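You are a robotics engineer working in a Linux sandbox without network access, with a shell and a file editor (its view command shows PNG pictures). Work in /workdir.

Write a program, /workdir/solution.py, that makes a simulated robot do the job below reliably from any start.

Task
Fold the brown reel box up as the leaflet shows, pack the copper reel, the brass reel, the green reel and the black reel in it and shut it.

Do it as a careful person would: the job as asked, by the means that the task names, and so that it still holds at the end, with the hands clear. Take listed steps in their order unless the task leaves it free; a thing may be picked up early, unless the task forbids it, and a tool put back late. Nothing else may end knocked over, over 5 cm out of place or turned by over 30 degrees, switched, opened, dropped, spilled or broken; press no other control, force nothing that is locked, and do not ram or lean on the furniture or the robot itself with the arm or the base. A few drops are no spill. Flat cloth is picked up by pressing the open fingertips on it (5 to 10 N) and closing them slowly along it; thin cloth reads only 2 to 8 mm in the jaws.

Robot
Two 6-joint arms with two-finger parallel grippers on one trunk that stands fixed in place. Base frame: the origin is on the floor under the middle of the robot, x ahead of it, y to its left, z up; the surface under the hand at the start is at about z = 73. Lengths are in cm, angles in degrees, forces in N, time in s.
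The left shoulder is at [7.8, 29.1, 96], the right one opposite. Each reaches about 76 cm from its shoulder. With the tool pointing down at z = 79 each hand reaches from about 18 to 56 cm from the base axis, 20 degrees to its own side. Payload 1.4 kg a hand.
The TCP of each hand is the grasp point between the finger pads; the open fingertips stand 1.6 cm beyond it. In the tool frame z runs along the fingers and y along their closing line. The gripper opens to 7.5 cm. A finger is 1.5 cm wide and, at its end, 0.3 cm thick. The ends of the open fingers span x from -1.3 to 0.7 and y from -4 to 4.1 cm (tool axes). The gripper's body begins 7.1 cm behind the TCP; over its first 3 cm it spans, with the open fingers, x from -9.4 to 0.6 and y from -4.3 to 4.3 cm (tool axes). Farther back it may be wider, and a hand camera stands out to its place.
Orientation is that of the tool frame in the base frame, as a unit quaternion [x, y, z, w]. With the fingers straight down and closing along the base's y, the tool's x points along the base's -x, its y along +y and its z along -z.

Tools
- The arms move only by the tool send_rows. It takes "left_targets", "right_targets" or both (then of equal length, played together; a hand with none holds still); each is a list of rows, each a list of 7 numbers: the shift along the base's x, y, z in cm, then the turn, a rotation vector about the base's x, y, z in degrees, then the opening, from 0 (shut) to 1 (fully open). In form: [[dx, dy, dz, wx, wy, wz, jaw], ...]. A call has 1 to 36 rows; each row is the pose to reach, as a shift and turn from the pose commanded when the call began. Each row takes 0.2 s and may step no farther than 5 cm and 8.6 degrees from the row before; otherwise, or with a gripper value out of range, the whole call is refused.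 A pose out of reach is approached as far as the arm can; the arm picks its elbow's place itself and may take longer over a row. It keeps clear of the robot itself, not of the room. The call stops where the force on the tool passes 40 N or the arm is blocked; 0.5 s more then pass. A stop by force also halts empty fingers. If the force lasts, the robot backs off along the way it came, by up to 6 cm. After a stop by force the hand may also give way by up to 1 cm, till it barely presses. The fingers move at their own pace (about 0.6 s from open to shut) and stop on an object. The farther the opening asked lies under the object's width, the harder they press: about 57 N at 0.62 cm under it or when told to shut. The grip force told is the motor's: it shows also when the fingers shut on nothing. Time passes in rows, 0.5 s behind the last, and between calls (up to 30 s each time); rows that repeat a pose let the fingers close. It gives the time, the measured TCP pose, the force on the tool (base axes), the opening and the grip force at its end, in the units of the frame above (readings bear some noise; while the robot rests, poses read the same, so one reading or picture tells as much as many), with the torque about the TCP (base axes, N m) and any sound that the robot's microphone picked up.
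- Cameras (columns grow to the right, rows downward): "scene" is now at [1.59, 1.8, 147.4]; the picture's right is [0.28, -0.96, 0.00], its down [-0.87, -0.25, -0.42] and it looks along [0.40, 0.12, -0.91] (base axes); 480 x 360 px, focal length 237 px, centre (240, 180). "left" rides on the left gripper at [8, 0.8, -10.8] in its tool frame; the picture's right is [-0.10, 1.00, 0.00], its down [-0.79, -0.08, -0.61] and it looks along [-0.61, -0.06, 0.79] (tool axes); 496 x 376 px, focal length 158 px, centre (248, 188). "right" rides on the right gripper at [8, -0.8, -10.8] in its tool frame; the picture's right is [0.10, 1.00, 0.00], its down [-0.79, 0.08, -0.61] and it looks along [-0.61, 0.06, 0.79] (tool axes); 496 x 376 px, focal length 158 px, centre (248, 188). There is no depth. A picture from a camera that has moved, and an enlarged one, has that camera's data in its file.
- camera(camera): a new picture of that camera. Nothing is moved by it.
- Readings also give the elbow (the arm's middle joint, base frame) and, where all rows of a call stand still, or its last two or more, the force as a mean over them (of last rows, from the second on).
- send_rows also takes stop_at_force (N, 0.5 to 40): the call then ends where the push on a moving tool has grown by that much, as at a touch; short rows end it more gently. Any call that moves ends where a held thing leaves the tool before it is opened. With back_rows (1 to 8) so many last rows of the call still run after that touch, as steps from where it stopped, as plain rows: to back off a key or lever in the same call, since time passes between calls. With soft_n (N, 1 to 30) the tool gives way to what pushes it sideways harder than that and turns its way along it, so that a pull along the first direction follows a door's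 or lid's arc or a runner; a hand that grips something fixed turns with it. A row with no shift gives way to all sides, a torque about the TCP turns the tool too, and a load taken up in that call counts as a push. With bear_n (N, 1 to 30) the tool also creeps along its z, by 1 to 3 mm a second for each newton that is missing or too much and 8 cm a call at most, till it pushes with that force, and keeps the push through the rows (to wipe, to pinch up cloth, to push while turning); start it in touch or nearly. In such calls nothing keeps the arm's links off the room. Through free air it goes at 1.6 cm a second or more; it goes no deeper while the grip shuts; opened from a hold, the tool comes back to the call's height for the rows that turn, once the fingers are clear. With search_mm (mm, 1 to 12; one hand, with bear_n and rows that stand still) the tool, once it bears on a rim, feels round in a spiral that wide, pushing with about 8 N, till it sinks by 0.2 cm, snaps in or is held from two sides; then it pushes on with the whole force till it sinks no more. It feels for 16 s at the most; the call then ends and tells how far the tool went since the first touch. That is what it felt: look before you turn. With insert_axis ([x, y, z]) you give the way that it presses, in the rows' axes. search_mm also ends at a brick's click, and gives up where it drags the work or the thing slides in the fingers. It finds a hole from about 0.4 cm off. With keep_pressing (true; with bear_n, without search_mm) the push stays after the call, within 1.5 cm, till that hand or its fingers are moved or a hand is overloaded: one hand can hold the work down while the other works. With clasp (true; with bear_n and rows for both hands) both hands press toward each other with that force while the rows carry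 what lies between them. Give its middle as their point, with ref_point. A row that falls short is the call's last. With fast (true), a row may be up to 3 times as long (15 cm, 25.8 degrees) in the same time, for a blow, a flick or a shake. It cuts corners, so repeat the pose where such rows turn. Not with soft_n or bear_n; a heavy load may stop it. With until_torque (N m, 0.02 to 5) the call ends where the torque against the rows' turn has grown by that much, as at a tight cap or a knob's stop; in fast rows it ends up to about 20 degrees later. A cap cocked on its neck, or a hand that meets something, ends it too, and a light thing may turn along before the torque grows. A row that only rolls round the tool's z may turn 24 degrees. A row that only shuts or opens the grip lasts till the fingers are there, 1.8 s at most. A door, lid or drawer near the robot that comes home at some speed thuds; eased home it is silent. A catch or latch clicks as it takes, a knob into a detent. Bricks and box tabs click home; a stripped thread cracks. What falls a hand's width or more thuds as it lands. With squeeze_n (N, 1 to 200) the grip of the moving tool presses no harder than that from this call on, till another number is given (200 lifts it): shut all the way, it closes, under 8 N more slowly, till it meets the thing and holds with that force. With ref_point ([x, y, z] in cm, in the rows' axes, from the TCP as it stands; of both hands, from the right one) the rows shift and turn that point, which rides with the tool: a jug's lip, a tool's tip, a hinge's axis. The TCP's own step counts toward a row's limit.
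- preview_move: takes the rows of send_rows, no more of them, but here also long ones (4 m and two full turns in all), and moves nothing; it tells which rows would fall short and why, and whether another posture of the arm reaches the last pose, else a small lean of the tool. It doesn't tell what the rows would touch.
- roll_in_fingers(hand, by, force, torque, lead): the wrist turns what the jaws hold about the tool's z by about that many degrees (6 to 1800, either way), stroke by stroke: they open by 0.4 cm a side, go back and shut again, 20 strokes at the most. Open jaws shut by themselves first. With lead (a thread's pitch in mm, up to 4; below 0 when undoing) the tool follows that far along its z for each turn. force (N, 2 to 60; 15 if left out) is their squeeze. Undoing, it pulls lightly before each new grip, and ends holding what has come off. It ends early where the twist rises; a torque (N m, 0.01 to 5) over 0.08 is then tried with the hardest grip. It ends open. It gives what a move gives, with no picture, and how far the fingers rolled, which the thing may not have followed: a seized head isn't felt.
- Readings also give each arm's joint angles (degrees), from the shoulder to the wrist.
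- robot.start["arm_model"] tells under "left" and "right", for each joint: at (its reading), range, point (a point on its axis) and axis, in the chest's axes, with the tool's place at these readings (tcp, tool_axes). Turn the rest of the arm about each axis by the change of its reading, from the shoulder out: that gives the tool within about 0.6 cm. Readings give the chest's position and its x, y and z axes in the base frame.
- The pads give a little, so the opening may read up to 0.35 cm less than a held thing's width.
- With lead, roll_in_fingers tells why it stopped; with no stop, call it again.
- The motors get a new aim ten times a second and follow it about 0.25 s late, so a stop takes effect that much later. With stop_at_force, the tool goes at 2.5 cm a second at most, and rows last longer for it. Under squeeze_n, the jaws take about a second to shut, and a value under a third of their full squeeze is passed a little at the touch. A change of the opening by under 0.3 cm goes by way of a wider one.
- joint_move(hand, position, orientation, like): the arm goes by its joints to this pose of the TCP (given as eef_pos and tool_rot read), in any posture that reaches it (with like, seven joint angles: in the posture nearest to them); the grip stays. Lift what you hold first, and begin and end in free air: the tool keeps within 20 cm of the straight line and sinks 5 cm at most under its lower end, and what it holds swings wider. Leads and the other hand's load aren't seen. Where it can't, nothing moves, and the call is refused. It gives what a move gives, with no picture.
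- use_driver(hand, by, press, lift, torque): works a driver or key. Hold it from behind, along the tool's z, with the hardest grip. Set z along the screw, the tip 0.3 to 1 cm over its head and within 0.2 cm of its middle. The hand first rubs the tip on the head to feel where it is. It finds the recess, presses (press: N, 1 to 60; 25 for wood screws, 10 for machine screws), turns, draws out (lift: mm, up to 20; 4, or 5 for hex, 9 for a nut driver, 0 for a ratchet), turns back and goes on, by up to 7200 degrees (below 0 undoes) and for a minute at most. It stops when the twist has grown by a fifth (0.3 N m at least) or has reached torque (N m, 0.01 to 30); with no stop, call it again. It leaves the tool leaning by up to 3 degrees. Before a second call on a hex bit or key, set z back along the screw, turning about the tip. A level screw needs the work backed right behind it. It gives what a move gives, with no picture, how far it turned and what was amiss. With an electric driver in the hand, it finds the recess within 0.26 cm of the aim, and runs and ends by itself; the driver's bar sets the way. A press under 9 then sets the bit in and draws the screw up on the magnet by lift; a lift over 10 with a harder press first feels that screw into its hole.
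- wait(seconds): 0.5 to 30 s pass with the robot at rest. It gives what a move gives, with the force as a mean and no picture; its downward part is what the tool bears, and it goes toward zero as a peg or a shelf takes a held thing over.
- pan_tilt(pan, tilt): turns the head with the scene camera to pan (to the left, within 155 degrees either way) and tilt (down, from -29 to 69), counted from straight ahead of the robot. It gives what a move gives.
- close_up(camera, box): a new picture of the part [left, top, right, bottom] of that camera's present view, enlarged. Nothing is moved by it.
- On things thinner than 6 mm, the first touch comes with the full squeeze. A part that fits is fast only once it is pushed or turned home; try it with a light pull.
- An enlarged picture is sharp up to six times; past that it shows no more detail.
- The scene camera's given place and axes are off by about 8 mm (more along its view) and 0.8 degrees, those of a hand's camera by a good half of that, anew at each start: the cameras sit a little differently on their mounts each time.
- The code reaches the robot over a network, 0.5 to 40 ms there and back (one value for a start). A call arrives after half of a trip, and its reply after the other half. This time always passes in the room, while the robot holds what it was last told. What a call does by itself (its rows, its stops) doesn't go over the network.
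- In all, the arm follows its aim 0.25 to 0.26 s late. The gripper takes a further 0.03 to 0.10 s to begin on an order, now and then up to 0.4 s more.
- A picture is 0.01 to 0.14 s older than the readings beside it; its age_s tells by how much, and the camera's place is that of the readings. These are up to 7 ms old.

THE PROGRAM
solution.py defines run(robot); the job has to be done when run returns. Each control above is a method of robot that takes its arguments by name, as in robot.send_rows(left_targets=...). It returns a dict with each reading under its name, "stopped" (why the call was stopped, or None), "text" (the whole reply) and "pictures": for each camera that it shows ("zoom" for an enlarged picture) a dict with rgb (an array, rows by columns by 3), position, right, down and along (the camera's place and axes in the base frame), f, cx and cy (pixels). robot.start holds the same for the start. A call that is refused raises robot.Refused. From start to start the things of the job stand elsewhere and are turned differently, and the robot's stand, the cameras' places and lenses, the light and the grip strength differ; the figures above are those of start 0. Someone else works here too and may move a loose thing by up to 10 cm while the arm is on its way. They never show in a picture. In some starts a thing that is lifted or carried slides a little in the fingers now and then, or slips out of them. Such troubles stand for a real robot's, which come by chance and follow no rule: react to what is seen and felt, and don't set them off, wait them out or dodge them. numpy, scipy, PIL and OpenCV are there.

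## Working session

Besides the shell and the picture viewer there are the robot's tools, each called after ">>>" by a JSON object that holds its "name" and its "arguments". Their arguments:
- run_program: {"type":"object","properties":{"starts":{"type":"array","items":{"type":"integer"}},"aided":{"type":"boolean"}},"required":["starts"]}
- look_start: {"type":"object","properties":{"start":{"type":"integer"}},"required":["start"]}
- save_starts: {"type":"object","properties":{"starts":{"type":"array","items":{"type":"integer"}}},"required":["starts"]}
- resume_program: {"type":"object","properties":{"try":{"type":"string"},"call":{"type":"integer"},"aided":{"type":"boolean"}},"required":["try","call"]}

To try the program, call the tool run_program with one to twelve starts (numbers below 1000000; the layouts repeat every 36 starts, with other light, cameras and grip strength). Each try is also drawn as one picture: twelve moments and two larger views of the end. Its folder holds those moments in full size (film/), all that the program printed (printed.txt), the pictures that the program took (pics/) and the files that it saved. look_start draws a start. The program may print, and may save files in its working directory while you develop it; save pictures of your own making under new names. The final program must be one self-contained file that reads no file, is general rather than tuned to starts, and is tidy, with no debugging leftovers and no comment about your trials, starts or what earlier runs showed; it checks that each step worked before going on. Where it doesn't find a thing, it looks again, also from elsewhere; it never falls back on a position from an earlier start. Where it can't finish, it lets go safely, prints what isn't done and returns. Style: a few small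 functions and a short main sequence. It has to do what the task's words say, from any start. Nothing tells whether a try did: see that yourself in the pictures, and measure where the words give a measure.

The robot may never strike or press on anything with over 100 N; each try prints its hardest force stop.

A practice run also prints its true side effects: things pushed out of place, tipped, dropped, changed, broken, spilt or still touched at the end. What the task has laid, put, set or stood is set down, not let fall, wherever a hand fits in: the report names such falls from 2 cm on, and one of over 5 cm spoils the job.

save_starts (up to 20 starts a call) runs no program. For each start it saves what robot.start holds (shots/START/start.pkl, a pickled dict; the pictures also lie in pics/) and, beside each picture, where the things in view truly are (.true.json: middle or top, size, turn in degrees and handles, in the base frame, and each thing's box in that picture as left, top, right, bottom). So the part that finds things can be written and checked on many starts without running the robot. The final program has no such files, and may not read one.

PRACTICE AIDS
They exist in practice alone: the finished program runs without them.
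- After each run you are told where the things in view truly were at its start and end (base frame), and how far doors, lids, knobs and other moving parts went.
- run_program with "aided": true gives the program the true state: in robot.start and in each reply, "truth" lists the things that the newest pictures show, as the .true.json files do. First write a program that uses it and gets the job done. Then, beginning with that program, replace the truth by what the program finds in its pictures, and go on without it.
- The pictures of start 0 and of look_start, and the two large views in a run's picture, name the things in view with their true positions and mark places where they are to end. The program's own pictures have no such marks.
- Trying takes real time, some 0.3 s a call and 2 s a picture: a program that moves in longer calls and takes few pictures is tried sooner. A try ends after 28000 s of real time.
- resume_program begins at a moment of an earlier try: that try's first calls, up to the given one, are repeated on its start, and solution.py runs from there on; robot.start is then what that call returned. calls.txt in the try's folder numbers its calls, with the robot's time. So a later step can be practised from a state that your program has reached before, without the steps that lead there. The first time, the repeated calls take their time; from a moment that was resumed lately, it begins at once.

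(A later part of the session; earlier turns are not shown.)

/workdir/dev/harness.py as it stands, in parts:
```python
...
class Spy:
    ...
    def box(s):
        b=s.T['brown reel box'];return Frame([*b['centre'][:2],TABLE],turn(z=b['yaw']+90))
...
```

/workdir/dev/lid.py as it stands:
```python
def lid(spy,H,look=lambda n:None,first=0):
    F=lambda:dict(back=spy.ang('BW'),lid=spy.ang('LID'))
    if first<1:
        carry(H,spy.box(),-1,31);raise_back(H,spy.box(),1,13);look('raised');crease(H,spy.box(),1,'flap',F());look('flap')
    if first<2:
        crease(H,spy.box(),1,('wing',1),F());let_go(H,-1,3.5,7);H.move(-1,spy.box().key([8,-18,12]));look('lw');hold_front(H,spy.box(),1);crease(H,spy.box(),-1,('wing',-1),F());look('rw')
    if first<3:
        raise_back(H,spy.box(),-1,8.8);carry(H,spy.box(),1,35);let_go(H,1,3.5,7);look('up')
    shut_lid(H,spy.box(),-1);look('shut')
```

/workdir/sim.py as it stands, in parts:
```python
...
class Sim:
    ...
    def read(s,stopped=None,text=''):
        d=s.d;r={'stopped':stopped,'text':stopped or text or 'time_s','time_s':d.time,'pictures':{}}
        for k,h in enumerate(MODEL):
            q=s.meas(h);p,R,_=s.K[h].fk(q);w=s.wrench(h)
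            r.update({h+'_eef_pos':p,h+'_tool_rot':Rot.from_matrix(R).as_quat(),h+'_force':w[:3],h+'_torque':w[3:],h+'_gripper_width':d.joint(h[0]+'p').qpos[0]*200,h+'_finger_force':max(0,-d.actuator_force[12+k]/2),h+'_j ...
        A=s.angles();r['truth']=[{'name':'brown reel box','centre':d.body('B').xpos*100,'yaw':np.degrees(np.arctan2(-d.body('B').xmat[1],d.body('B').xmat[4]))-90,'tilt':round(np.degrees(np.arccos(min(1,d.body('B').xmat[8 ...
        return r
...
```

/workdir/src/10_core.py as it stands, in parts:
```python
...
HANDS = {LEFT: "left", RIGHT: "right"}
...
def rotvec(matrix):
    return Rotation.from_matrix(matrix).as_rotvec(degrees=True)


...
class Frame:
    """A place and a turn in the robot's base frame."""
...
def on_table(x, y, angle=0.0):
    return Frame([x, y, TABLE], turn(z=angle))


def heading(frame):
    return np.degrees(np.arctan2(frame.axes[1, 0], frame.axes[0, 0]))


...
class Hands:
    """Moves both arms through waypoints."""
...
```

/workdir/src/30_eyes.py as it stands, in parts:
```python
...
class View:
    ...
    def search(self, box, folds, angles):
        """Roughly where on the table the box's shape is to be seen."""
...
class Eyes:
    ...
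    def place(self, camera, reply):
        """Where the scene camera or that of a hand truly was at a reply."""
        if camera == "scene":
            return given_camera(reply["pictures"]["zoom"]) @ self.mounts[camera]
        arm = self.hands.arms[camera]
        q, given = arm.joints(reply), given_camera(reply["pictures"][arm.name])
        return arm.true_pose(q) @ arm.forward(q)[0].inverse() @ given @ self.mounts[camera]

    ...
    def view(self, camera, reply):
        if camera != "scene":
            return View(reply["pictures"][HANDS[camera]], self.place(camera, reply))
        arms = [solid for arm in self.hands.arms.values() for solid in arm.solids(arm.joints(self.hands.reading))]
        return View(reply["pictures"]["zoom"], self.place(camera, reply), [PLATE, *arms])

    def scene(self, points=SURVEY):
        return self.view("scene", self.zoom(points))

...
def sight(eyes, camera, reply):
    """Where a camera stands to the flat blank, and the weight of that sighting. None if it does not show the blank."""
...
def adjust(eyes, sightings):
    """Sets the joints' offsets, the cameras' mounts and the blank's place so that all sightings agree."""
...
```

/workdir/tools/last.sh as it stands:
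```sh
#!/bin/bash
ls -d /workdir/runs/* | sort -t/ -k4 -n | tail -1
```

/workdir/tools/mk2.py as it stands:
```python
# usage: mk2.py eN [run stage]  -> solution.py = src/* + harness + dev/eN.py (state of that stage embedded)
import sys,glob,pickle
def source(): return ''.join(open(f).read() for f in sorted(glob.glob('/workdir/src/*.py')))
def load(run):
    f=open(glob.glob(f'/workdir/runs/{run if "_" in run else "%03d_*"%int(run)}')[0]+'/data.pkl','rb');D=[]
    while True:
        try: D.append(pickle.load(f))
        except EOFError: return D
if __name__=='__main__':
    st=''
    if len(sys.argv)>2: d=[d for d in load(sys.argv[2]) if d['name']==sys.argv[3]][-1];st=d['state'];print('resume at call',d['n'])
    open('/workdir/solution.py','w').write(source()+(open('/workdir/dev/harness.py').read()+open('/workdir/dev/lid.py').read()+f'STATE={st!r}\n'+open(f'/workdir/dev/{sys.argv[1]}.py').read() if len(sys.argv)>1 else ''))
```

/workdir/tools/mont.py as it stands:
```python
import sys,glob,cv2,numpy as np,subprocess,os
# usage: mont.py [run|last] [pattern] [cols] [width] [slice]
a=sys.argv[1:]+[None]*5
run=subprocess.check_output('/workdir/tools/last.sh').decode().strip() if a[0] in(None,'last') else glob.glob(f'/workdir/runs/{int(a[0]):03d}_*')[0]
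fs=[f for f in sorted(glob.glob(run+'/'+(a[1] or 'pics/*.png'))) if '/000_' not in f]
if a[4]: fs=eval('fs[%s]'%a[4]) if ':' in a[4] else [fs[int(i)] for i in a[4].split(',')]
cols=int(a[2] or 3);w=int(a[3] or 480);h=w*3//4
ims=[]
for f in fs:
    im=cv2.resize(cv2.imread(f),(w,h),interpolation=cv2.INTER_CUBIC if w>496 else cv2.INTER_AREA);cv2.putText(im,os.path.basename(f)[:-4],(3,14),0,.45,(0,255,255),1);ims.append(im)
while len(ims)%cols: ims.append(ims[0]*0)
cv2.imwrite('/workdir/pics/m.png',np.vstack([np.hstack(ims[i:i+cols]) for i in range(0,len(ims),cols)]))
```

```bash
cd /workdir && python3 tools/mk2.py e4 && cat loc/try.py && python3 - <<'E'
import json
for s in range(36):
    d=json.load(open([f for f in __import__('glob').glob(f'shots/{s}/pics/*scene.true.json')][0]))
    T={t['name']:t for t in d['things']}
    b=T['brown reel box']
    print(s,[round(v) for v in b['centre'][:2]],round(b['yaw']+90),{k[:2]:[round(v) for v in T[k+' reel']['centre'][:2]] for k in('copper','brass','green','black') if k+' reel' in T})
E
```

```text
import sys;sys.path.insert(0,'/workdir');from mc import *
g=program();exec(open(f'/workdir/dev/{sys.argv[1]}.py').read(),g);g['run'](Sim((38,0,0)))
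0 [38, 5] -6 {'co': [20, -12], 'br': [22, 30], 'gr': [32, -16], 'bl': [54, 27]}
1 [35, -6] -2 {'co': [28, -29], 'br': [39, 16], 'gr': [39, -31], 'bl': [54, 19]}
2 [40, -14] 28 {'co': [37, -38], 'br': [40, 14], 'gr': [48, -37], 'bl': [30, 13]}
3 [31, -4] -4 {'co': [40, -22], 'br': [38, 18], 'gr': [31, -32], 'bl': [52, 18]}
4 [41, 13] -21 {'co': [54, -13], 'br': [26, 31], 'gr': [28, -23], 'bl': [50, 32]}
5 [42, -17] -12 {'co': [39, -39], 'br': [40, 11], 'gr': [55, -36], 'bl': [65, 14]}
6 [33, 2] 20 {'co': [40, -14], 'br': [37, 28], 'gr': [48, -17], 'bl': [29, 30]}
7 [40, 7] 14 {'co': [34, -17], 'br': [41, 25], 'gr': [49, -22], 'bl': [29, 24]}
8 [42, -5] 9 {'co': [47, -31], 'br': [56, 20], 'gr': [68, -25], 'bl': [37, 14]}
9 [43, 2] 25 {'co': [32, -26], 'br': [34, 27], 'gr': [52, -18], 'bl': [70, 23]}
10 [41, -12] 8 {'co': [37, -30], 'br': [34, 13], 'gr': [60, -33], 'bl': [59, 15]}
11 [38, 0] -3 {'co': [26, -40], 'br': [27, 19], 'gr': [46, -29], 'bl': [36, 18]}
12 [43, 6] 160 {'co': [41, -28], 'br': [38, 29], 'gr': [44, -16], 'bl': [54, 25]}
13 [35, -4] 7 {'co': [31, -38], 'br': [32, 16], 'gr': [47, -30], 'bl': [44, 15]}
14 [34, -3] -3 {'co': [26, -21], 'br': [31, 19], 'gr': [38, -22], 'bl': [50, 20]}
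15 [28, 8] 17 {'co': [27, -14], 'br': [38, 31], 'gr': [45, -12], 'bl': [26, 29]}
16 [43, -4] -20 {'co': [38, -30], 'br': [57, 14], 'bl': [48, 16]}
17 [43, 1] 17 {'co': [38, -28], 'br': [31, 26], 'gr': [61, -20], 'bl': [40, 22]}
18 [46, -13] -5 {'co': [59, -30], 'br': [66, 12], 'gr': [32, -37], 'bl': [46, 12]}
19 [38, 0] 14 {'co': [62, -15], 'br': [28, 26], 'gr': [48, -19], 'bl': [61, 24]}
20 [38, -15] -25 {'co': [30, -41], 'br': [27, 12], 'gr': [36, -34], 'bl': [51, 8]}
21 [35, -12] 13 {'co': [38, -30], 'br': [28, 12], 'gr': [54, -27], 'bl': [54, 13]}
22 [40, -4] -19 {'co': [41, -26], 'br': [51, 24], 'gr': [60, -25], 'bl': [37, 18]}
23 [43, -4] 14 {'co': [46, -30], 'br': [45, 20], 'gr': [57, -31], 'bl': [31, 22]}
24 [45, -7] 16 {'co': [48, -34], 'br': [50, 16], 'gr': [62, -28], 'bl': [40, 17]}
25 [41, 2] -27 {'co': [41, -25], 'br': [33, 19], 'gr': [24, -29], 'bl': [60, 19]}
26 [43, -3] 1 {'co': [46, -26], 'br': [41, 22], 'gr': [33, -32], 'bl': [30, 18]}
27 [46, 3] -20 {'co': [48, -22], 'br': [31, 24], 'gr': [28, -18], 'bl': [56, 26]}
28 [32, -4] 34 {'co': [26, -33], 'br': [35, 23], 'gr': [50, -21], 'bl': [56, 17]}
29 [31, -13] 8 {'co': [22, -33], 'br': [52, 12], 'gr': [42, -33], 'bl': [43, 14]}
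30 [34, -3] 31 {'co': [51, -22], 'br': [25, 23], 'gr': [29, -31], 'bl': [43, 21]}
31 [33, 7] 0 {'co': [43, -14], 'br': [33, 31], 'gr': [39, -27], 'bl': [44, 30]}
32 [37, -7] -3 {'co': [28, -42], 'br': [30, 17], 'gr': [40, -26], 'bl': [43, 14]}
33 [44, 10] -26 {'co': [33, -13], 'br': [50, 34], 'gr': [57, -15], 'bl': [35, 29]}
34 [37, -3] 27 {'co': [41, -29], 'br': [64, 23], 'gr': [51, -22], 'bl': [33, 20]}
35 [46, 0] 7 {'co': [33, -27], 'br': [35, 26], 'gr': [51, -24], 'bl': [58, 20]}
```

>>> {"name": "run_program", "arguments": {"starts": [0,2,4,12,15,16,18,20], "aided": true}}

```text
start 0: the program ran to its end; ended at 18 s after 20 calls; force stops 0; side effects: none; picture: runs/047_start0/film.png
truly, at the start (base frame, cm): brown reel box middle [38.1, 4.8, 73.1], turned -96.0 degrees; copper reel middle [19.8, -11.7, 74.0], turned -4.0 degrees; brown reel box inside top [38.3, 4.8, 73.3], turned -96.0 degrees; brass reel middle [21.8, 30.1, 74.0], turned -62.0 degrees; green reel middle [32.0, -16.0, 74.0], turned -86.0 degrees; black reel middle [53.9, 26.8, 74.0], turned -71.0 degrees; brown reel box right side middle [36.9, -6.9, 73.1], turned to 0.0 degrees (shut 90.0, open 0.0); brown reel box right front ear middle [27.7, -5.9, 73.1], turned to -0.0 degrees (shut 90.0, open 0.0); brown reel box right back ear middle [46.0, -7.8, 73.1], turned to 0.0 degrees (shut 90.0, open 0.0); brown reel box front wall middle [28.9, 5.7, 73.1], turned to -0.0 degrees (shut 90.0, open 0.0); brown reel box left front ear middle [30.1, 17.4, 73.1], turned to -0.0 degrees (shut 90.0, open 0.0); brown reel box wall top middle [26.1, 6.0, 73.1], turned to -0.0 degrees (shut 90.0, open 0.0); brown reel box inner wall middle [23.2, 6.3, 73.1], turned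 to -0.0 degrees (shut 90.0, open 0.0); brown reel box left side middle [39.3, 16.4, 73.1], turned to 0.0 degrees (shut 90.0, open 0.0); brown reel box back wall middle [47.3, 3.8, 73.1], turned to -0.0 degrees (shut 90.0, open 0.0); brown reel box right lid wing middle [55.1, -7.7, 73.1], turned to 0.0 degrees (shut 90.0, open 0.0)
truly, at the end (base frame, cm): brown reel box middle [38.1, 4.8, 73.1], turned -96.0 degrees; copper reel middle [19.8, -11.7, 74.0], turned -4.0 degrees; brown reel box inside top [38.3, 4.8, 73.3], turned -96.0 degrees; brass reel middle [21.8, 30.1, 74.0], turned -62.0 degrees; green reel middle [32.0, -16.0, 74.0], turned -86.0 degrees; black reel middle [53.9, 26.8, 74.0], turned -71.0 degrees; brown reel box left side middle [39.3, 16.4, 73.1], turned to 0.0 degrees (shut 90.0, open 0.0); brown reel box left back ear middle [48.4, 15.5, 73.1], turned to 0.0 degrees (shut 90.0, open 0.0); brown reel box left front ear middle [30.1, 17.4, 73.1], turned to -0.0 degrees (shut 90.0, open 0.0); slide block middle [48.0, -28.5, 73.8], turned 0.0 degrees; brown reel box right back ear middle [46.0, -7.8, 73.1], turned to 0.0 degrees (shut 90.0, open 0.0); brown reel box right side middle [36.9, -6.9, 73.1], turned to 0.0 degrees (shut 90.0, open 0.0); brown reel box back wall middle [47.3, 3.8, 73.1], turned to -0.0 degrees (shut 90.0, open 0.0); brown reel box front wall middle [28.9, 5.7, 73.1], turned to -0.0 degrees (shut 90.0, open 0.0); brown reel box left lid wing middle [57.3, 13.4, 73.1], turned to 0.0 degrees (shut 90.0, open 0.0); brown reel box right front ear middle [27.7, -5.9, 73.1], turned to -0.0 degrees (shut 90.0, open 0.0)
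truly, parts that move: brown reel box right side turns from 90 (shut) to 0 (open) degrees: 0 at the start, 0 to 0 on the way, 0 at the end; brown reel box right front ear turns from 90 (shut) to 0 (open) degrees: -0 at the start, -0 to -0 on the way, -0 at the end; brown reel box right back ear turns from 90 (shut) to 0 (open) degrees: 0 at the start, 0 to 0 on the way, 0 at the end; brown reel box front wall turns from 90 (shut) to 0 (open) degrees: -0 at the start, -0 to -0 on the way, -0 at the end; brown reel box left front ear turns from 90 (shut) to 0 (open) degrees: -0 at the start, -0 to -0 on the way, -0 at the end; brown reel box wall top turns from 90 (shut) to 0 (open) degrees: -0 at the start, -0 to -0 on the way, -0 at the end; brown reel box inner wall turns from 90 (shut) to 0 (open) degrees: -0 at the start, -0 to -0 on the way, -0 at the end; brown reel box left side turns from 90 (shut) to 0 (open) degrees: 0 at the start, 0 to 0 on the way, 0 at the end

start 2: the program ran to its end; ended at 17 s after 20 calls; force stops 0; side effects: none; picture: runs/047_start2/film.png
truly, at the start (base frame, cm): brown reel box middle [40.5, -13.8, 73.1], turned -62.0 degrees; copper reel middle [37.1, -37.6, 74.0], turned 97.0 degrees; brown reel box inside top [40.6, -13.7, 73.3], turned -62.0 degrees; brass reel middle [40.4, 14.5, 74.0], turned 12.0 degrees; green reel middle [48.2, -37.4, 74.0], turned -89.0 degrees; black reel middle [29.8, 12.8, 74.0], turned -148.0 degrees; brown reel box right front ear middle [37.8, -28.5, 73.1], turned to -0.0 degrees (shut 90.0, open 0.0); brown reel box inner wall middle [27.3, -20.9, 73.1], turned to -0.0 degrees (shut 90.0, open 0.0); brown reel box wall top middle [29.8, -19.5, 73.1], turned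 to -0.0 degrees (shut 90.0, open 0.0); brown reel box front wall middle [32.3, -18.2, 73.1], turned to -0.0 degrees (shut 90.0, open 0.0); brown reel box left side middle [35.0, -3.5, 73.1], turned to 0.0 degrees (shut 90.0, open 0.0); brown reel box right side middle [46.0, -24.2, 73.1], turned to 0.0 degrees (shut 90.0, open 0.0); brown reel box left front ear middle [26.8, -7.8, 73.1], turned to -0.0 degrees (shut 90.0, open 0.0); brown reel box left back ear middle [43.1, 0.8, 73.1], turned to 0.0 degrees (shut 90.0, open 0.0); brown reel box right back ear middle [54.1, -19.8, 73.1], turned to 0.0 degrees (shut 90.0, open 0.0); slide block middle [48.0, -48.5, 73.8], turned 0.0 degrees
truly, at the end (base frame, cm): brown reel box middle [40.5, -13.8, 73.1], turned -62.0 degrees; copper reel middle [37.1, -37.6, 74.0], turned 97.0 degrees; brown reel box inside top [40.6, -13.7, 73.3], turned -62.0 degrees; brass reel middle [40.4, 14.5, 74.0], turned 12.0 degrees; green reel middle [48.2, -37.4, 74.0], turned -89.0 degrees; black reel middle [29.8, 12.8, 74.0], turned -148.0 degrees; brown reel box right side middle [46.0, -24.2, 73.1], turned to 0.0 degrees (shut 90.0, open 0.0); brown reel box front wall middle [32.3, -18.2, 73.1], turned to -0.0 degrees (shut 90.0, open 0.0); brown reel box right front ear middle [37.8, -28.5, 73.1], turned to -0.0 degrees (shut 90.0, open 0.0); brown reel box wall top middle [29.8, -19.5, 73.1], turned to -0.0 degrees (shut 90.0, open 0.0); brown reel box back wall middle [48.6, -9.5, 73.1], turned to -0.0 degrees (shut 90.0, open 0.0); brown reel box right back ear middle [54.1, -19.8, 73.1], turned to 0.0 degrees (shut 90.0, open 0.0); brown reel box inner wall middle [27.3, -20.9, 73.1], turned to -0.0 degrees (shut 90.0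, open 0.0); brown reel box left side middle [35.0, -3.5, 73.1], turned to 0.0 degrees (shut 90.0, open 0.0); brown reel box left front ear middle [26.8, -7.8, 73.1], turned to -0.0 degrees (shut 90.0, open 0.0); brown reel box left back ear middle [43.1, 0.8, 73.1], turned to 0.0 degrees (shut 90.0, open 0.0)
truly, parts that move: brown reel box right front ear turns from 90 (shut) to 0 (open) degrees: -0 at the start, -0 to -0 on the way, -0 at the end; brown reel box inner wall turns from 90 (shut) to 0 (open) degrees: -0 at the start, -0 to -0 on the way, -0 at the end; brown reel box wall top turns from 90 (shut) to 0 (open) degrees: -0 at the start, -0 to -0 on the way, -0 at the end; brown reel box front wall turns from 90 (shut) to 0 (open) degrees: -0 at the start, -0 to -0 on the way, -0 at the end; brown reel box left side turns from 90 (shut) to 0 (open) degrees: 0 at the start, 0 to 0 on the way, 0 at the end; brown reel box right side turns from 90 (shut) to 0 (open) degrees: 0 at the start, 0 to 0 on the way, 0 at the end; brown reel box left front ear turns from 90 (shut) to 0 (open) degrees: -0 at the start, -0 to -0 on the way, -0 at the end; brown reel box left back ear turns from 90 (shut) to 0 (open) degrees: 0 at the start, 0 to 0 on the way, 0 at the end

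start 4: the program ran to its end; ended at 18 s after 20 calls; force stops 0; side effects: none; picture: runs/047_start4/film.png
truly, at the start (base frame, cm): brown reel box middle [40.8, 13.1, 73.1], turned -111.0 degrees; copper reel middle [54.3, -12.9, 74.0], turned -12.0 degrees; brown reel box inside top [40.9, 13.1, 73.3], turned -111.0 degrees; brass reel middle [26.5, 31.3, 74.0], turned -26.0 degrees; green reel middle [27.5, -22.7, 74.0], turned -21.0 degrees; black reel middle [49.8, 31.9, 74.0], turned -64.0 degrees; brown reel box right side middle [36.7, 2.2, 73.1], turned to -0.0 degrees (shut 90.0, open 0.0); brown reel box right front ear middle [28.0, 5.4, 73.1], turned to -0.0 degrees (shut 90.0, open 0.0); brown reel box right back ear middle [45.2, -1.1, 73.1], turned to 0.0 degrees (shut 90.0, open 0.0); brown reel box inner wall middle [26.8, 18.4, 73.1], turned to 0.0 degrees (shut 90.0, open 0.0); brown reel box wall top middle [29.5, 17.4, 73.1], turned to 0.0 degrees (shut 90.0, open 0.0); brown reel box front wall middle [32.2, 16.4, 73.1], turned to -0.0 degrees (shut 90.0, open 0.0); brown reel box right lid wing middle [54.1, -3.2, 73.2], turned to 0.0 degrees (shut 90.0, open 0.0); brown reel box left front ear middle [36.3, 27.3, 73.1], turned to -0.0 degrees (shut 90.0, open 0.0); brown reel box back wall middle [49.4, 9.9, 73.2], turned to 0.0 degrees (shut 90.0, open 0.0); slide block middle [48.0, -28.5, 73.8], turned 0.0 degrees
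truly, at the end (base frame, cm): brown reel box middle [40.8, 13.1, 73.1], turned -111.0 degrees; copper reel middle [54.3, -12.9, 74.0], turned -12.0 degrees; brown reel box inside top [40.9, 13.1, 73.3], turned -111.0 degrees; brass reel middle [26.5, 31.3, 74.0], turned -26.0 degrees; green reel middle [27.5, -22.7, 74.0], turned -21.0 degrees; black reel middle [49.8, 31.9, 74.0], turned -64.0 degrees; brown reel box left side middle [44.9, 24.1, 73.1], turned to -0.0 degrees (shut 90.0, open 0.0); brown reel box front wall middle [32.2, 16.4, 73.1], turned to -0.0 degrees (shut 90.0, open 0.0); brown reel box left front ear middle [36.3, 27.3, 73.1], turned to -0.0 degrees (shut 90.0, open 0.0); brown reel box wall top middle [29.5, 17.4, 73.1], turned to 0.0 degrees (shut 90.0, open 0.0); slide block middle [48.0, -28.5, 73.8], turned 0.0 degrees; brown reel box back wall middle [49.4, 9.9, 73.2], turned to 0.0 degrees (shut 90.0, open 0.0); brown reel box left back ear middle [53.5, 20.8, 73.1], turned to 0.0 degrees (shut 90.0, open 0.0); brown reel box inner wall middle [26.8, 18.4, 73.1], turned to 0.0 degrees (shut 90.0, open 0.0); brown reel box right side middle [36.7, 2.2, 73.1], turned to -0.0 degrees (shut 90.0, open 0.0); brown reel box right front ear middle [28.0, 5.4, 73.1], turned to -0.0 degrees (shut 90.0, open 0.0)
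truly, parts that move: brown reel box right side turns from 90 (shut) to 0 (open) degrees: -0 at the start, -0 to -0 on the way, -0 at the end; brown reel box right front ear turns from 90 (shut) to 0 (open) degrees: -0 at the start, -0 to -0 on the way, -0 at the end; brown reel box right back ear turns from 90 (shut) to 0 (open) degrees: 0 at the start, 0 to 0 on the way, 0 at the end; brown reel box inner wall turns from 90 (shut) to 0 (open) degrees: 0 at the start, 0 to 0 on the way, 0 at the end; brown reel box wall top turns from 90 (shut) to 0 (open) degrees: 0 at the start, 0 to 0 on the way, 0 at the end; brown reel box front wall turns from 90 (shut) to 0 (open) degrees: -0 at the start, -0 to -0 on the way, -0 at the end; brown reel box right lid wing turns from 90 (shut) to 0 (open) degrees: 0 at the start, 0 to 0 on the way, 0 at the end; brown reel box left front ear turns from 90 (shut) to 0 (open) degrees: -0 at the start, -0 to -0 on the way, -0 at the end

start 12: the program ran to its end; ended at 18 s after 20 calls; force stops 0; side effects: none; picture: runs/047_start12/film.png
truly, at the start (base frame, cm): brown reel box middle [43.1, 6.1, 73.1], turned 70.0 degrees; copper reel middle [41.2, -28.1, 74.0], turned 94.0 degrees; brown reel box inside top [42.9, 6.1, 73.3], turned 70.0 degrees; brass reel middle [37.8, 29.2, 74.0], turned 169.0 degrees; green reel middle [43.8, -15.9, 74.0], turned 38.0 degrees; black reel middle [53.9, 24.6, 74.0], turned 78.0 degrees; brown reel box right lid wing middle [29.5, 22.2, 73.1], turned to 0.0 degrees (shut 90.0, open 0.0); brown reel box right back ear middle [38.4, 20.2, 73.1], turned to 0.0 degrees (shut 90.0, open 0.0); brown reel box left back ear middle [30.5, -1.8, 73.1], turned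 to 0.0 degrees (shut 90.0, open 0.0); brown reel box left side middle [39.1, -5.0, 73.1], turned to 0.0 degrees (shut 90.0, open 0.0); brown reel box lid middle [26.2, 12.1, 73.1], turned to -0.0 degrees (shut 90.0, open 0.0); brown reel box back wall middle [34.4, 9.2, 73.1], turned to -0.0 degrees (shut 90.0, open 0.0); brown reel box right side middle [47.1, 17.1, 73.1], turned to -0.0 degrees (shut 90.0, open 0.0); brown reel box left lid wing middle [22.4, 2.3, 73.1], turned to 0.0 degrees (shut 90.0, open 0.0); brown reel box left front ear middle [47.8, -8.1, 73.1], turned to -0.0 degrees (shut 90.0, open 0.0); brown reel box lid flap middle [18.5, 14.9, 73.1], turned to -0.0 degrees (shut 90.0, open 0.0)
truly, at the end (base frame, cm): brown reel box middle [43.1, 6.1, 73.1], turned 70.0 degrees; copper reel middle [41.2, -28.1, 74.0], turned 94.0 degrees; brown reel box inside top [42.9, 6.1, 73.3], turned 70.0 degrees; brass reel middle [37.8, 29.2, 74.0], turned 169.0 degrees; green reel middle [43.8, -15.9, 74.0], turned 38.0 degrees; black reel middle [53.9, 24.6, 74.0], turned 78.0 degrees; brown reel box right back ear middle [38.4, 20.2, 73.1], turned to 0.0 degrees (shut 90.0, open 0.0); brown reel box right side middle [47.1, 17.1, 73.1], turned to -0.0 degrees (shut 90.0, open 0.0); brown reel box back wall middle [34.4, 9.2, 73.1], turned to -0.0 degrees (shut 90.0, open 0.0); brown reel box right lid wing middle [29.5, 22.2, 73.1], turned to 0.0 degrees (shut 90.0, open 0.0); brown reel box left front ear middle [47.8, -8.1, 73.1], turned to -0.0 degrees (shut 90.0, open 0.0); brown reel box left side middle [39.1, -5.0, 73.1], turned to 0.0 degrees (shut 90.0, open 0.0); brown reel box right front ear middle [55.8, 14.0, 73.1], turned to -0.0 degrees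 (shut 90.0, open 0.0); brown reel box lid middle [26.2, 12.1, 73.1], turned to -0.0 degrees (shut 90.0, open 0.0); brown reel box front wall middle [51.8, 2.9, 73.1], turned to -0.0 degrees (shut 90.0, open 0.0); brown reel box left back ear middle [30.5, -1.8, 73.1], turned to 0.0 degrees (shut 90.0, open 0.0)
truly, parts that move: brown reel box right lid wing turns from 90 (shut) to 0 (open) degrees: 0 at the start, 0 to 0 on the way, 0 at the end; brown reel box right back ear turns from 90 (shut) to 0 (open) degrees: 0 at the start, 0 to 0 on the way, 0 at the end; brown reel box left back ear turns from 90 (shut) to 0 (open) degrees: 0 at the start, 0 to 0 on the way, 0 at the end; brown reel box left side turns from 90 (shut) to 0 (open) degrees: 0 at the start, 0 to 0 on the way, 0 at the end; brown reel box lid turns from 90 (shut) to 0 (open) degrees: -0 at the start, -0 to -0 on the way, -0 at the end; brown reel box back wall turns from 90 (shut) to 0 (open) degrees: -0 at the start, -0 to -0 on the way, -0 at the end; brown reel box right side turns from 90 (shut) to 0 (open) degrees: -0 at the start, -0 to -0 on the way, -0 at the end; brown reel box left lid wing turns from 90 (shut) to 0 (open) degrees: 0 at the start, 0 to 0 on the way, 0 at the end

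start 15: the program ran to its end; ended at 18 s after 20 calls; force stops 0; side effects: none; picture: runs/047_start15/film.png
truly, at the start (base frame, cm): brown reel box middle [28.3, 7.5, 73.1], turned -73.0 degrees; copper reel middle [27.1, -14.3, 74.0], turned -152.0 degrees; brown reel box inside top [28.4, 7.6, 73.3], turned -73.0 degrees; brass reel middle [37.5, 31.3, 74.0], turned -28.0 degrees; green reel middle [45.1, -12.1, 74.0], turned -75.0 degrees; black reel middle [26.1, 29.4, 74.0], turned -52.0 degrees; brown reel box right side middle [31.7, -3.7, 73.1], turned to 0.0 degrees (shut 90.0, open 0.0); brown reel box right front ear middle [22.8, -6.4, 73.1], turned to -0.0 degrees (shut 90.0, open 0.0); brown reel box right back ear middle [40.5, -1.0, 73.1], turned to 0.0 degrees (shut 90.0, open 0.0); brown reel box left back ear middle [33.6, 21.4, 73.1], turned to 0.0 degrees (shut 90.0, open 0.0); brown reel box left lid wing middle [42.6, 23.0, 73.1], turned to 0.0 degrees (shut 90.0, open 0.0); brown reel box left side middle [24.8, 18.7, 73.1], turned to 0.0 degrees (shut 90.0, open 0.0); brown reel box front wall middle [19.4, 4.8, 73.1], turned to -0.0 degrees (shut 90.0, open 0.0); brown reel box back wall middle [37.1, 10.2, 73.1], turned to -0.0 degrees (shut 90.0, open 0.0); brown reel box lid middle [45.4, 12.8, 73.1], turned to -0.0 degrees (shut 90.0, open 0.0); brown reel box right lid wing middle [48.8, 2.7, 73.1], turned to 0.0 degrees (shut 90.0, open 0.0)
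truly, at the end (base frame, cm): brown reel box middle [28.3, 7.5, 73.1], turned -73.0 degrees; copper reel middle [27.1, -14.3, 74.0], turned -152.0 degrees; brown reel box inside top [28.4, 7.6, 73.3], turned -73.0 degrees; brass reel middle [37.5, 31.3, 74.0], turned -28.0 degrees; green reel middle [45.1, -12.1, 74.0], turned -75.0 degrees; black reel middle [26.1, 29.4, 74.0], turned -52.0 degrees; brown reel box left lid wing middle [42.6, 23.0, 73.1], turned to 0.0 degrees (shut 90.0, open 0.0); brown reel box lid middle [45.4, 12.8, 73.1], turned to -0.0 degrees (shut 90.0, open 0.0); brown reel box left back ear middle [33.6, 21.4, 73.1], turned to 0.0 degrees (shut 90.0, open 0.0); slide block middle [43.0, -28.5, 73.8], turned 0.0 degrees; brown reel box back wall middle [37.1, 10.2, 73.1], turned to -0.0 degrees (shut 90.0, open 0.0); brown reel box lid flap middle [53.3, 15.2, 73.1], turned to 0.0 degrees (shut 90.0, open 0.0); brown reel box left side middle [24.8, 18.7, 73.1], turned to 0.0 degrees (shut 90.0, open 0.0); brown reel box right lid wing middle [48.8, 2.7, 73.1], turned to 0.0 degrees (shut 90.0, open 0.0); brown reel box right side middle [31.7, -3.7, 73.1], turned to 0.0 degrees (shut 90.0, open 0.0); brown reel box right back ear middle [40.5, -1.0, 73.1], turned to 0.0 degrees (shut 90.0, open 0.0)
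truly, parts that move: brown reel box right side turns from 90 (shut) to 0 (open) degrees: 0 at the start, 0 to 0 on the way, 0 at the end; brown reel box right front ear turns from 90 (shut) to 0 (open) degrees: -0 at the start, -0 to -0 on the way, -0 at the end; brown reel box right back ear turns from 90 (shut) to 0 (open) degrees: 0 at the start, 0 to 0 on the way, 0 at the end; brown reel box left back ear turns from 90 (shut) to 0 (open) degrees: 0 at the start, 0 to 0 on the way, 0 at the end; brown reel box left lid wing turns from 90 (shut) to 0 (open) degrees: 0 at the start, 0 to 0 on the way, 0 at the end; brown reel box left side turns from 90 (shut) to 0 (open) degrees: 0 at the start, 0 to 0 on the way, 0 at the end; brown reel box front wall turns from 90 (shut) to 0 (open) degrees: -0 at the start, -0 to -0 on the way, -0 at the end; brown reel box back wall turns from 90 (shut) to 0 (open) degrees: -0 at the start, -0 to -0 on the way, -0 at the end

start 16: the program ran to its end; ended at 17 s after 20 calls; force stops 0; side effects: none; picture: runs/047_start16/film.png
truly, at the start (base frame, cm): brown reel box middle [42.7, -4.4, 73.1], turned -110.0 degrees; copper reel middle [37.8, -29.7, 74.0], turned 90.0 degrees; brown reel box inside top [42.9, -4.4, 73.3], turned -110.0 degrees; brass reel middle [57.4, 14.5, 74.0], turned 80.0 degrees; black reel middle [48.1, 15.8, 74.0], turned 81.0 degrees; brown reel box right side middle [38.7, -15.4, 73.1], turned to 0.0 degrees (shut 90.0, open 0.0); brown reel box right front ear middle [30.0, -12.2, 73.1], turned to -0.0 degrees (shut 90.0, open 0.0); brown reel box right back ear middle [47.3, -18.5, 73.1], turned to 0.0 degrees (shut 90.0, open 0.0); brown reel box front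 wall middle [34.0, -1.2, 73.1], turned to -0.0 degrees (shut 90.0, open 0.0); brown reel box wall top middle [31.3, -0.2, 73.1], turned to -0.0 degrees (shut 90.0, open 0.0); brown reel box inner wall middle [28.6, 0.7, 73.1], turned to -0.0 degrees (shut 90.0, open 0.0); brown reel box back wall middle [51.4, -7.5, 73.1], turned to -0.0 degrees (shut 90.0, open 0.0); brown reel box right lid wing middle [56.2, -20.5, 73.1], turned to 0.0 degrees (shut 90.0, open 0.0); brown reel box lid middle [59.6, -10.5, 73.1], turned to -0.0 degrees (shut 90.0, open 0.0); brown reel box left side middle [46.7, 6.7, 73.1], turned to 0.0 degrees (shut 90.0, open 0.0); brown reel box left front ear middle [38.0, 9.8, 73.1], turned to -0.0 degrees (shut 90.0, open 0.0)
truly, at the end (base frame, cm): brown reel box middle [42.7, -4.4, 73.1], turned -110.0 degrees; copper reel middle [37.8, -29.7, 74.0], turned 90.0 degrees; brown reel box inside top [42.9, -4.4, 73.3], turned -110.0 degrees; brass reel middle [57.4, 14.5, 74.0], turned 80.0 degrees; green reel middle [60.3, -34.7, 74.0], turned -9.0 degrees; black reel middle [48.1, 15.8, 74.0], turned 81.0 degrees; brown reel box right side middle [38.7, -15.4, 73.1], turned to 0.0 degrees (shut 90.0, open 0.0); brown reel box right back ear middle [47.3, -18.5, 73.1], turned to 0.0 degrees (shut 90.0, open 0.0); brown reel box left front ear middle [38.0, 9.8, 73.1], turned to -0.0 degrees (shut 90.0, open 0.0); brown reel box right front ear middle [30.0, -12.2, 73.1], turned to -0.0 degrees (shut 90.0, open 0.0); brown reel box left side middle [46.7, 6.7, 73.1], turned to 0.0 degrees (shut 90.0, open 0.0); brown reel box back wall middle [51.4, -7.5, 73.1], turned to -0.0 degrees (shut 90.0, open 0.0); brown reel box right lid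 wing middle [56.2, -20.5, 73.1], turned to 0.0 degrees (shut 90.0, open 0.0); brown reel box front wall middle [34.0, -1.2, 73.1], turned to -0.0 degrees (shut 90.0, open 0.0); brown reel box wall top middle [31.3, -0.2, 73.1], turned to -0.0 degrees (shut 90.0, open 0.0); brown reel box lid middle [59.6, -10.5, 73.1], turned to -0.0 degrees (shut 90.0, open 0.0)
truly, parts that move: brown reel box right side turns from 90 (shut) to 0 (open) degrees: 0 at the start, 0 to 0 on the way, 0 at the end; brown reel box right front ear turns from 90 (shut) to 0 (open) degrees: -0 at the start, -0 to -0 on the way, -0 at the end; brown reel box right back ear turns from 90 (shut) to 0 (open) degrees: 0 at the start, 0 to 0 on the way, 0 at the end; brown reel box front wall turns from 90 (shut) to 0 (open) degrees: -0 at the start, -0 to -0 on the way, -0 at the end; brown reel box wall top turns from 90 (shut) to 0 (open) degrees: -0 at the start, -0 to -0 on the way, -0 at the end; brown reel box inner wall turns from 90 (shut) to 0 (open) degrees: -0 at the start, -0 to -0 on the way, -0 at the end; brown reel box back wall turns from 90 (shut) to 0 (open) degrees: -0 at the start, -0 to -0 on the way, -0 at the end; brown reel box right lid wing turns from 90 (shut) to 0 (open) degrees: 0 at the start, 0 to 0 on the way, 0 at the end

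start 18: the program ran to its end; ended at 17 s after 20 calls; force stops 0; side effects: none; picture: runs/047_start18/film.png
truly, at the start (base frame, cm): brown reel box middle [46.5, -13.1, 73.1], turned -95.0 degrees; copper reel middle [58.7, -30.1, 74.0], turned -158.0 degrees; brown reel box inside top [46.7, -13.2, 73.3], turned -95.0 degrees; brass reel middle [66.3, 11.6, 74.0], turned -110.0 degrees; green reel middle [31.8, -37.1, 74.0], turned 86.0 degrees; black reel middle [46.5, 11.7, 74.0], turned 93.0 degrees; brown reel box right front ear middle [36.2, -23.9, 73.1], turned to -0.0 degrees (shut 90.0, open 0.0); brown reel box inner wall middle [31.6, -11.7, 73.1], turned to -0.0 degrees (shut 90.0, open 0.0); brown reel box wall top middle [34.5, -12.0, 73.1], turned to -0.0 degrees (shut 90.0, open 0.0); brown reel box front wall middle [37.3, -12.3, 73.1], turned to -0.0 degrees (shut 90.0, open 0.0); brown reel box right side middle [45.4, -24.8, 73.1], turned to 0.0 degrees (shut 90.0, open 0.0); brown reel box right back ear middle [54.5, -25.7, 73.1], turned to 0.0 degrees (shut 90.0, open 0.0); brown reel box left front ear middle [38.4, -0.6, 73.1], turned to -0.0 degrees (shut 90.0, open 0.0); brown reel box back wall middle [55.7, -14.0, 73.1], turned to -0.0 degrees (shut 90.0, open 0.0); brown reel box left side middle [47.6, -1.5, 73.1], turned to 0.0 degrees (shut 90.0, open 0.0); brown reel box right lid wing middle [63.7, -25.4, 73.1], turned to 0.0 degrees (shut 90.0, open 0.0)
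truly, at the end (base frame, cm): brown reel box middle [46.5, -13.1, 73.1], turned -95.0 degrees; copper reel middle [58.7, -30.1, 74.0], turned -158.0 degrees; brown reel box inside top [46.7, -13.2, 73.3], turned -95.0 degrees; brass reel middle [66.3, 11.6, 74.0], turned -110.0 degrees; green reel middle [31.8, -37.1, 74.0], turned 86.0 degrees; black reel middle [46.5, 11.7, 74.0], turned 93.0 degrees; brown reel box right front ear middle [36.2, -23.9, 73.1], turned to -0.0 degrees (shut 90.0, open 0.0); brown reel box front wall middle [37.3, -12.3, 73.1], turned to -0.0 degrees (shut 90.0, open 0.0); brown reel box right side middle [45.4, -24.8, 73.1], turned to 0.0 degrees (shut 90.0, open 0.0); brown reel box wall top middle [34.5, -12.0, 73.1], turned to -0.0 degrees (shut 90.0, open 0.0); brown reel box inner wall middle [31.6, -11.7, 73.1], turned to -0.0 degrees (shut 90.0, open 0.0); brown reel box right back ear middle [54.5, -25.7, 73.1], turned to 0.0 degrees (shut 90.0, open 0.0); brown reel box back wall middle [55.7, -14.0, 73.1], turned to -0.0 degrees (shut 90.0, open 0.0); brown reel box left front ear middle [38.4, -0.6, 73.1], turned to -0.0 degrees (shut 90.0, open 0.0); brown reel box left side middle [47.6, -1.5, 73.1], turned to 0.0 degrees (shut 90.0, open 0.0); brown reel box left back ear middle [56.8, -2.4, 73.1], turned to 0.0 degrees (shut 90.0, open 0.0)
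truly, parts that move: brown reel box right front ear turns from 90 (shut) to 0 (open) degrees: -0 at the start, -0 to -0 on the way, -0 at the end; brown reel box inner wall turns from 90 (shut) to 0 (open) degrees: -0 at the start, -0 to -0 on the way, -0 at the end; brown reel box wall top turns from 90 (shut) to 0 (open) degrees: -0 at the start, -0 to -0 on the way, -0 at the end; brown reel box front wall turns from 90 (shut) to 0 (open) degrees: -0 at the start, -0 to -0 on the way, -0 at the end; brown reel box right side turns from 90 (shut) to 0 (open) degrees: 0 at the start, 0 to 0 on the way, 0 at the end; brown reel box right back ear turns from 90 (shut) to 0 (open) degrees: 0 at the start, 0 to 0 on the way, 0 at the end; brown reel box left front ear turns from 90 (shut) to 0 (open) degrees: -0 at the start, -0 to -0 on the way, -0 at the end; brown reel box back wall turns from 90 (shut) to 0 (open) degrees: -0 at the start, -0 to -0 on the way, -0 at the end

start 20: the program ran to its end; ended at 18 s after 20 calls; force stops 0; side effects: none; picture: runs/047_start20/film.png
truly, at the start (base frame, cm): brown reel box middle [37.8, -14.6, 73.1], turned -115.0 degrees; copper reel middle [30.2, -41.1, 74.0], turned -97.0 degrees; brown reel box inside top [37.9, -14.6, 73.3], turned -115.0 degrees; brass reel middle [26.6, 11.9, 74.0], turned 171.0 degrees; green reel middle [36.5, -33.5, 74.0], turned -28.0 degrees; black reel middle [51.1, 7.6, 74.0], turned 12.0 degrees; brown reel box left front ear middle [34.4, 0.0, 73.1], turned to -0.0 degrees (shut 90.0, open 0.0); brown reel box inner wall middle [24.2, -8.1, 73.1], turned to -0.0 degrees (shut 90.0, open 0.0); brown reel box wall top middle [26.8, -9.4, 73.1], turned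 to -0.0 degrees (shut 90.0, open 0.0); brown reel box front wall middle [29.4, -10.6, 73.1], turned to -0.0 degrees (shut 90.0, open 0.0); brown reel box right side middle [32.7, -25.2, 73.1], turned to 0.0 degrees (shut 90.0, open 0.0); brown reel box right back ear middle [41.0, -29.1, 73.1], turned to 0.0 degrees (shut 90.0, open 0.0); brown reel box left side middle [42.8, -4.0, 73.1], turned to 0.0 degrees (shut 90.0, open 0.0); brown reel box right front ear middle [24.4, -21.2, 73.1], turned to -0.0 degrees (shut 90.0, open 0.0); brown reel box back wall middle [46.1, -18.5, 73.1], turned to -0.0 degrees (shut 90.0, open 0.0); brown reel box right lid wing middle [49.7, -32.0, 73.1], turned to 0.0 degrees (shut 90.0, open 0.0)
truly, at the end (base frame, cm): brown reel box middle [37.8, -14.6, 73.1], turned -115.0 degrees; copper reel middle [30.2, -41.1, 74.0], turned -97.0 degrees; brown reel box inside top [37.9, -14.6, 73.3], turned -115.0 degrees; brass reel middle [26.6, 11.9, 74.0], turned 171.0 degrees; green reel middle [36.5, -33.5, 74.0], turned -28.0 degrees; black reel middle [51.1, 7.6, 74.0], turned 12.0 degrees; brown reel box back wall middle [46.1, -18.5, 73.1], turned to -0.0 degrees (shut 90.0, open 0.0); brown reel box right back ear middle [41.0, -29.1, 73.1], turned to 0.0 degrees (shut 90.0, open 0.0); brown reel box right side middle [32.7, -25.2, 73.1], turned to 0.0 degrees (shut 90.0, open 0.0); brown reel box lid middle [53.9, -22.3, 73.1], turned to -0.0 degrees (shut 90.0, open 0.0); brown reel box front wall middle [29.4, -10.6, 73.1], turned to -0.0 degrees (shut 90.0, open 0.0); brown reel box right lid wing middle [49.7, -32.0, 73.1], turned to 0.0 degrees (shut 90.0, open 0.0); brown reel box left back ear middle [51.1, -7.9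, 73.1], turned to 0.0 degrees (shut 90.0, open 0.0); brown reel box left side middle [42.8, -4.0, 73.1], turned to 0.0 degrees (shut 90.0, open 0.0); brown reel box right front ear middle [24.4, -21.2, 73.1], turned to -0.0 degrees (shut 90.0, open 0.0); brown reel box wall top middle [26.8, -9.4, 73.1], turned to -0.0 degrees (shut 90.0, open 0.0)
truly, parts that move: brown reel box left front ear turns from 90 (shut) to 0 (open) degrees: -0 at the start, -0 to -0 on the way, -0 at the end; brown reel box inner wall turns from 90 (shut) to 0 (open) degrees: -0 at the start, -0 to -0 on the way, -0 at the end; brown reel box wall top turns from 90 (shut) to 0 (open) degrees: -0 at the start, -0 to -0 on the way, -0 at the end; brown reel box front wall turns from 90 (shut) to 0 (open) degrees: -0 at the start, -0 to -0 on the way, -0 at the end; brown reel box right side turns from 90 (shut) to 0 (open) degrees: 0 at the start, 0 to 0 on the way, 0 at the end; brown reel box right back ear turns from 90 (shut) to 0 (open) degrees: 0 at the start, 0 to 0 on the way, 0 at the end; brown reel box left side turns from 90 (shut) to 0 (open) degrees: 0 at the start, 0 to 0 on the way, 0 at the end; brown reel box right front ear turns from 90 (shut) to 0 (open) degrees: -0 at the start, -0 to -0 on the way, -0 at the end
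```

```bash
cd /workdir && cat > loc/v0.py <<'E'
import sys,pickle,glob,time;sys.path.insert(0,'/workdir/tools');import mk2
exec(mk2.source())
np.set_printoptions(precision=2,suppress=True,linewidth=200)
class Rob: pass
def load(s,run='047'):
    D=pickle.load(open(f'/workdir/runs/{run}_start{s}/cal.pkl','rb'))
    r=Rob();r.start=D['start'];H=Hands(r);H.reading=D['parked']
    E=object.__new__(Eyes);E.hands=H;E.robot=r;E.mounts={c:Frame([0,0,0]) for c in('scene',*HANDS)};E.box=on_table(40,0);E.folds={}
    b=D['T']['brown reel box'];D['box']=on_table(*b['centre'][:2],b['yaw']+90)
    return D,H,E
def pose(f): return np.r_[f.origin[:2],heading(f)]
STARTS=[0,2,4,12,15,16,18,20]
E
cat > loc/v1.py <<'E'
exec(open('/workdir/loc/v0.py').read())
for s in STARTS:
    D,H,E=load(s);t=time.time()
    E.box=E.view('scene',D['survey']).search(E.box,{},range(0,360,8));t1=time.time();rough=pose(E.box)-pose(D['box'])
    S=[sight(E,c,r) for c,r in [('scene',D['near'])]+D['shots']];t2=time.time()
    adjust(E,[x for x in S if x]);t3=time.time()
    res=np.array([np.r_[a.origin-b.origin,rotvec(a.axes@b.axes.T)] for c,r,rel,w in filter(None,S) for a,b in[(E.box@rel,E.place(c,r))]])
    print(s,'rough',rough,''.join('x' if x else '.' for x in S),'err',pose(E.box)-pose(D['box']),'res',res.std(0),'t %.1f %.1f %.1f'%(t1-t,t2-t1,t3-t2))
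    print('    ',np.degrees(H.arms[1].offsets),np.degrees(H.arms[-1].offsets))
E
python3 loc/v1.py; python3 tools/mont.py 047_start12 'pics/*.png' 4 400
```

```text
Traceback (most recent call last):
  File "/workdir/loc/v1.py", line 5, in <module>
    S=[sight(E,c,r) for c,r in [('scene',D['near'])]+D['shots']];t2=time.time()
       ~~~~~^^^^^^^
  File "<string>", line 487, in sight
  File "<string>", line 474, in view
  File "<string>", line 462, in place
  File "<string>", line 129, in joints
KeyError: 'left_joint angles'
Traceback (most recent call last):
  File "/workdir/tools/mont.py", line 4, in <module>
    run=subprocess.check_output('/workdir/tools/last.sh').decode().strip() if a[0] in(None,'last') else glob.glob(f'/workdir/runs/{int(a[0]):03d}_*')[0]
                                                                                                                                   ~~~^^^^^^
ValueError: invalid literal for int() with base 10: '047_start12'
```

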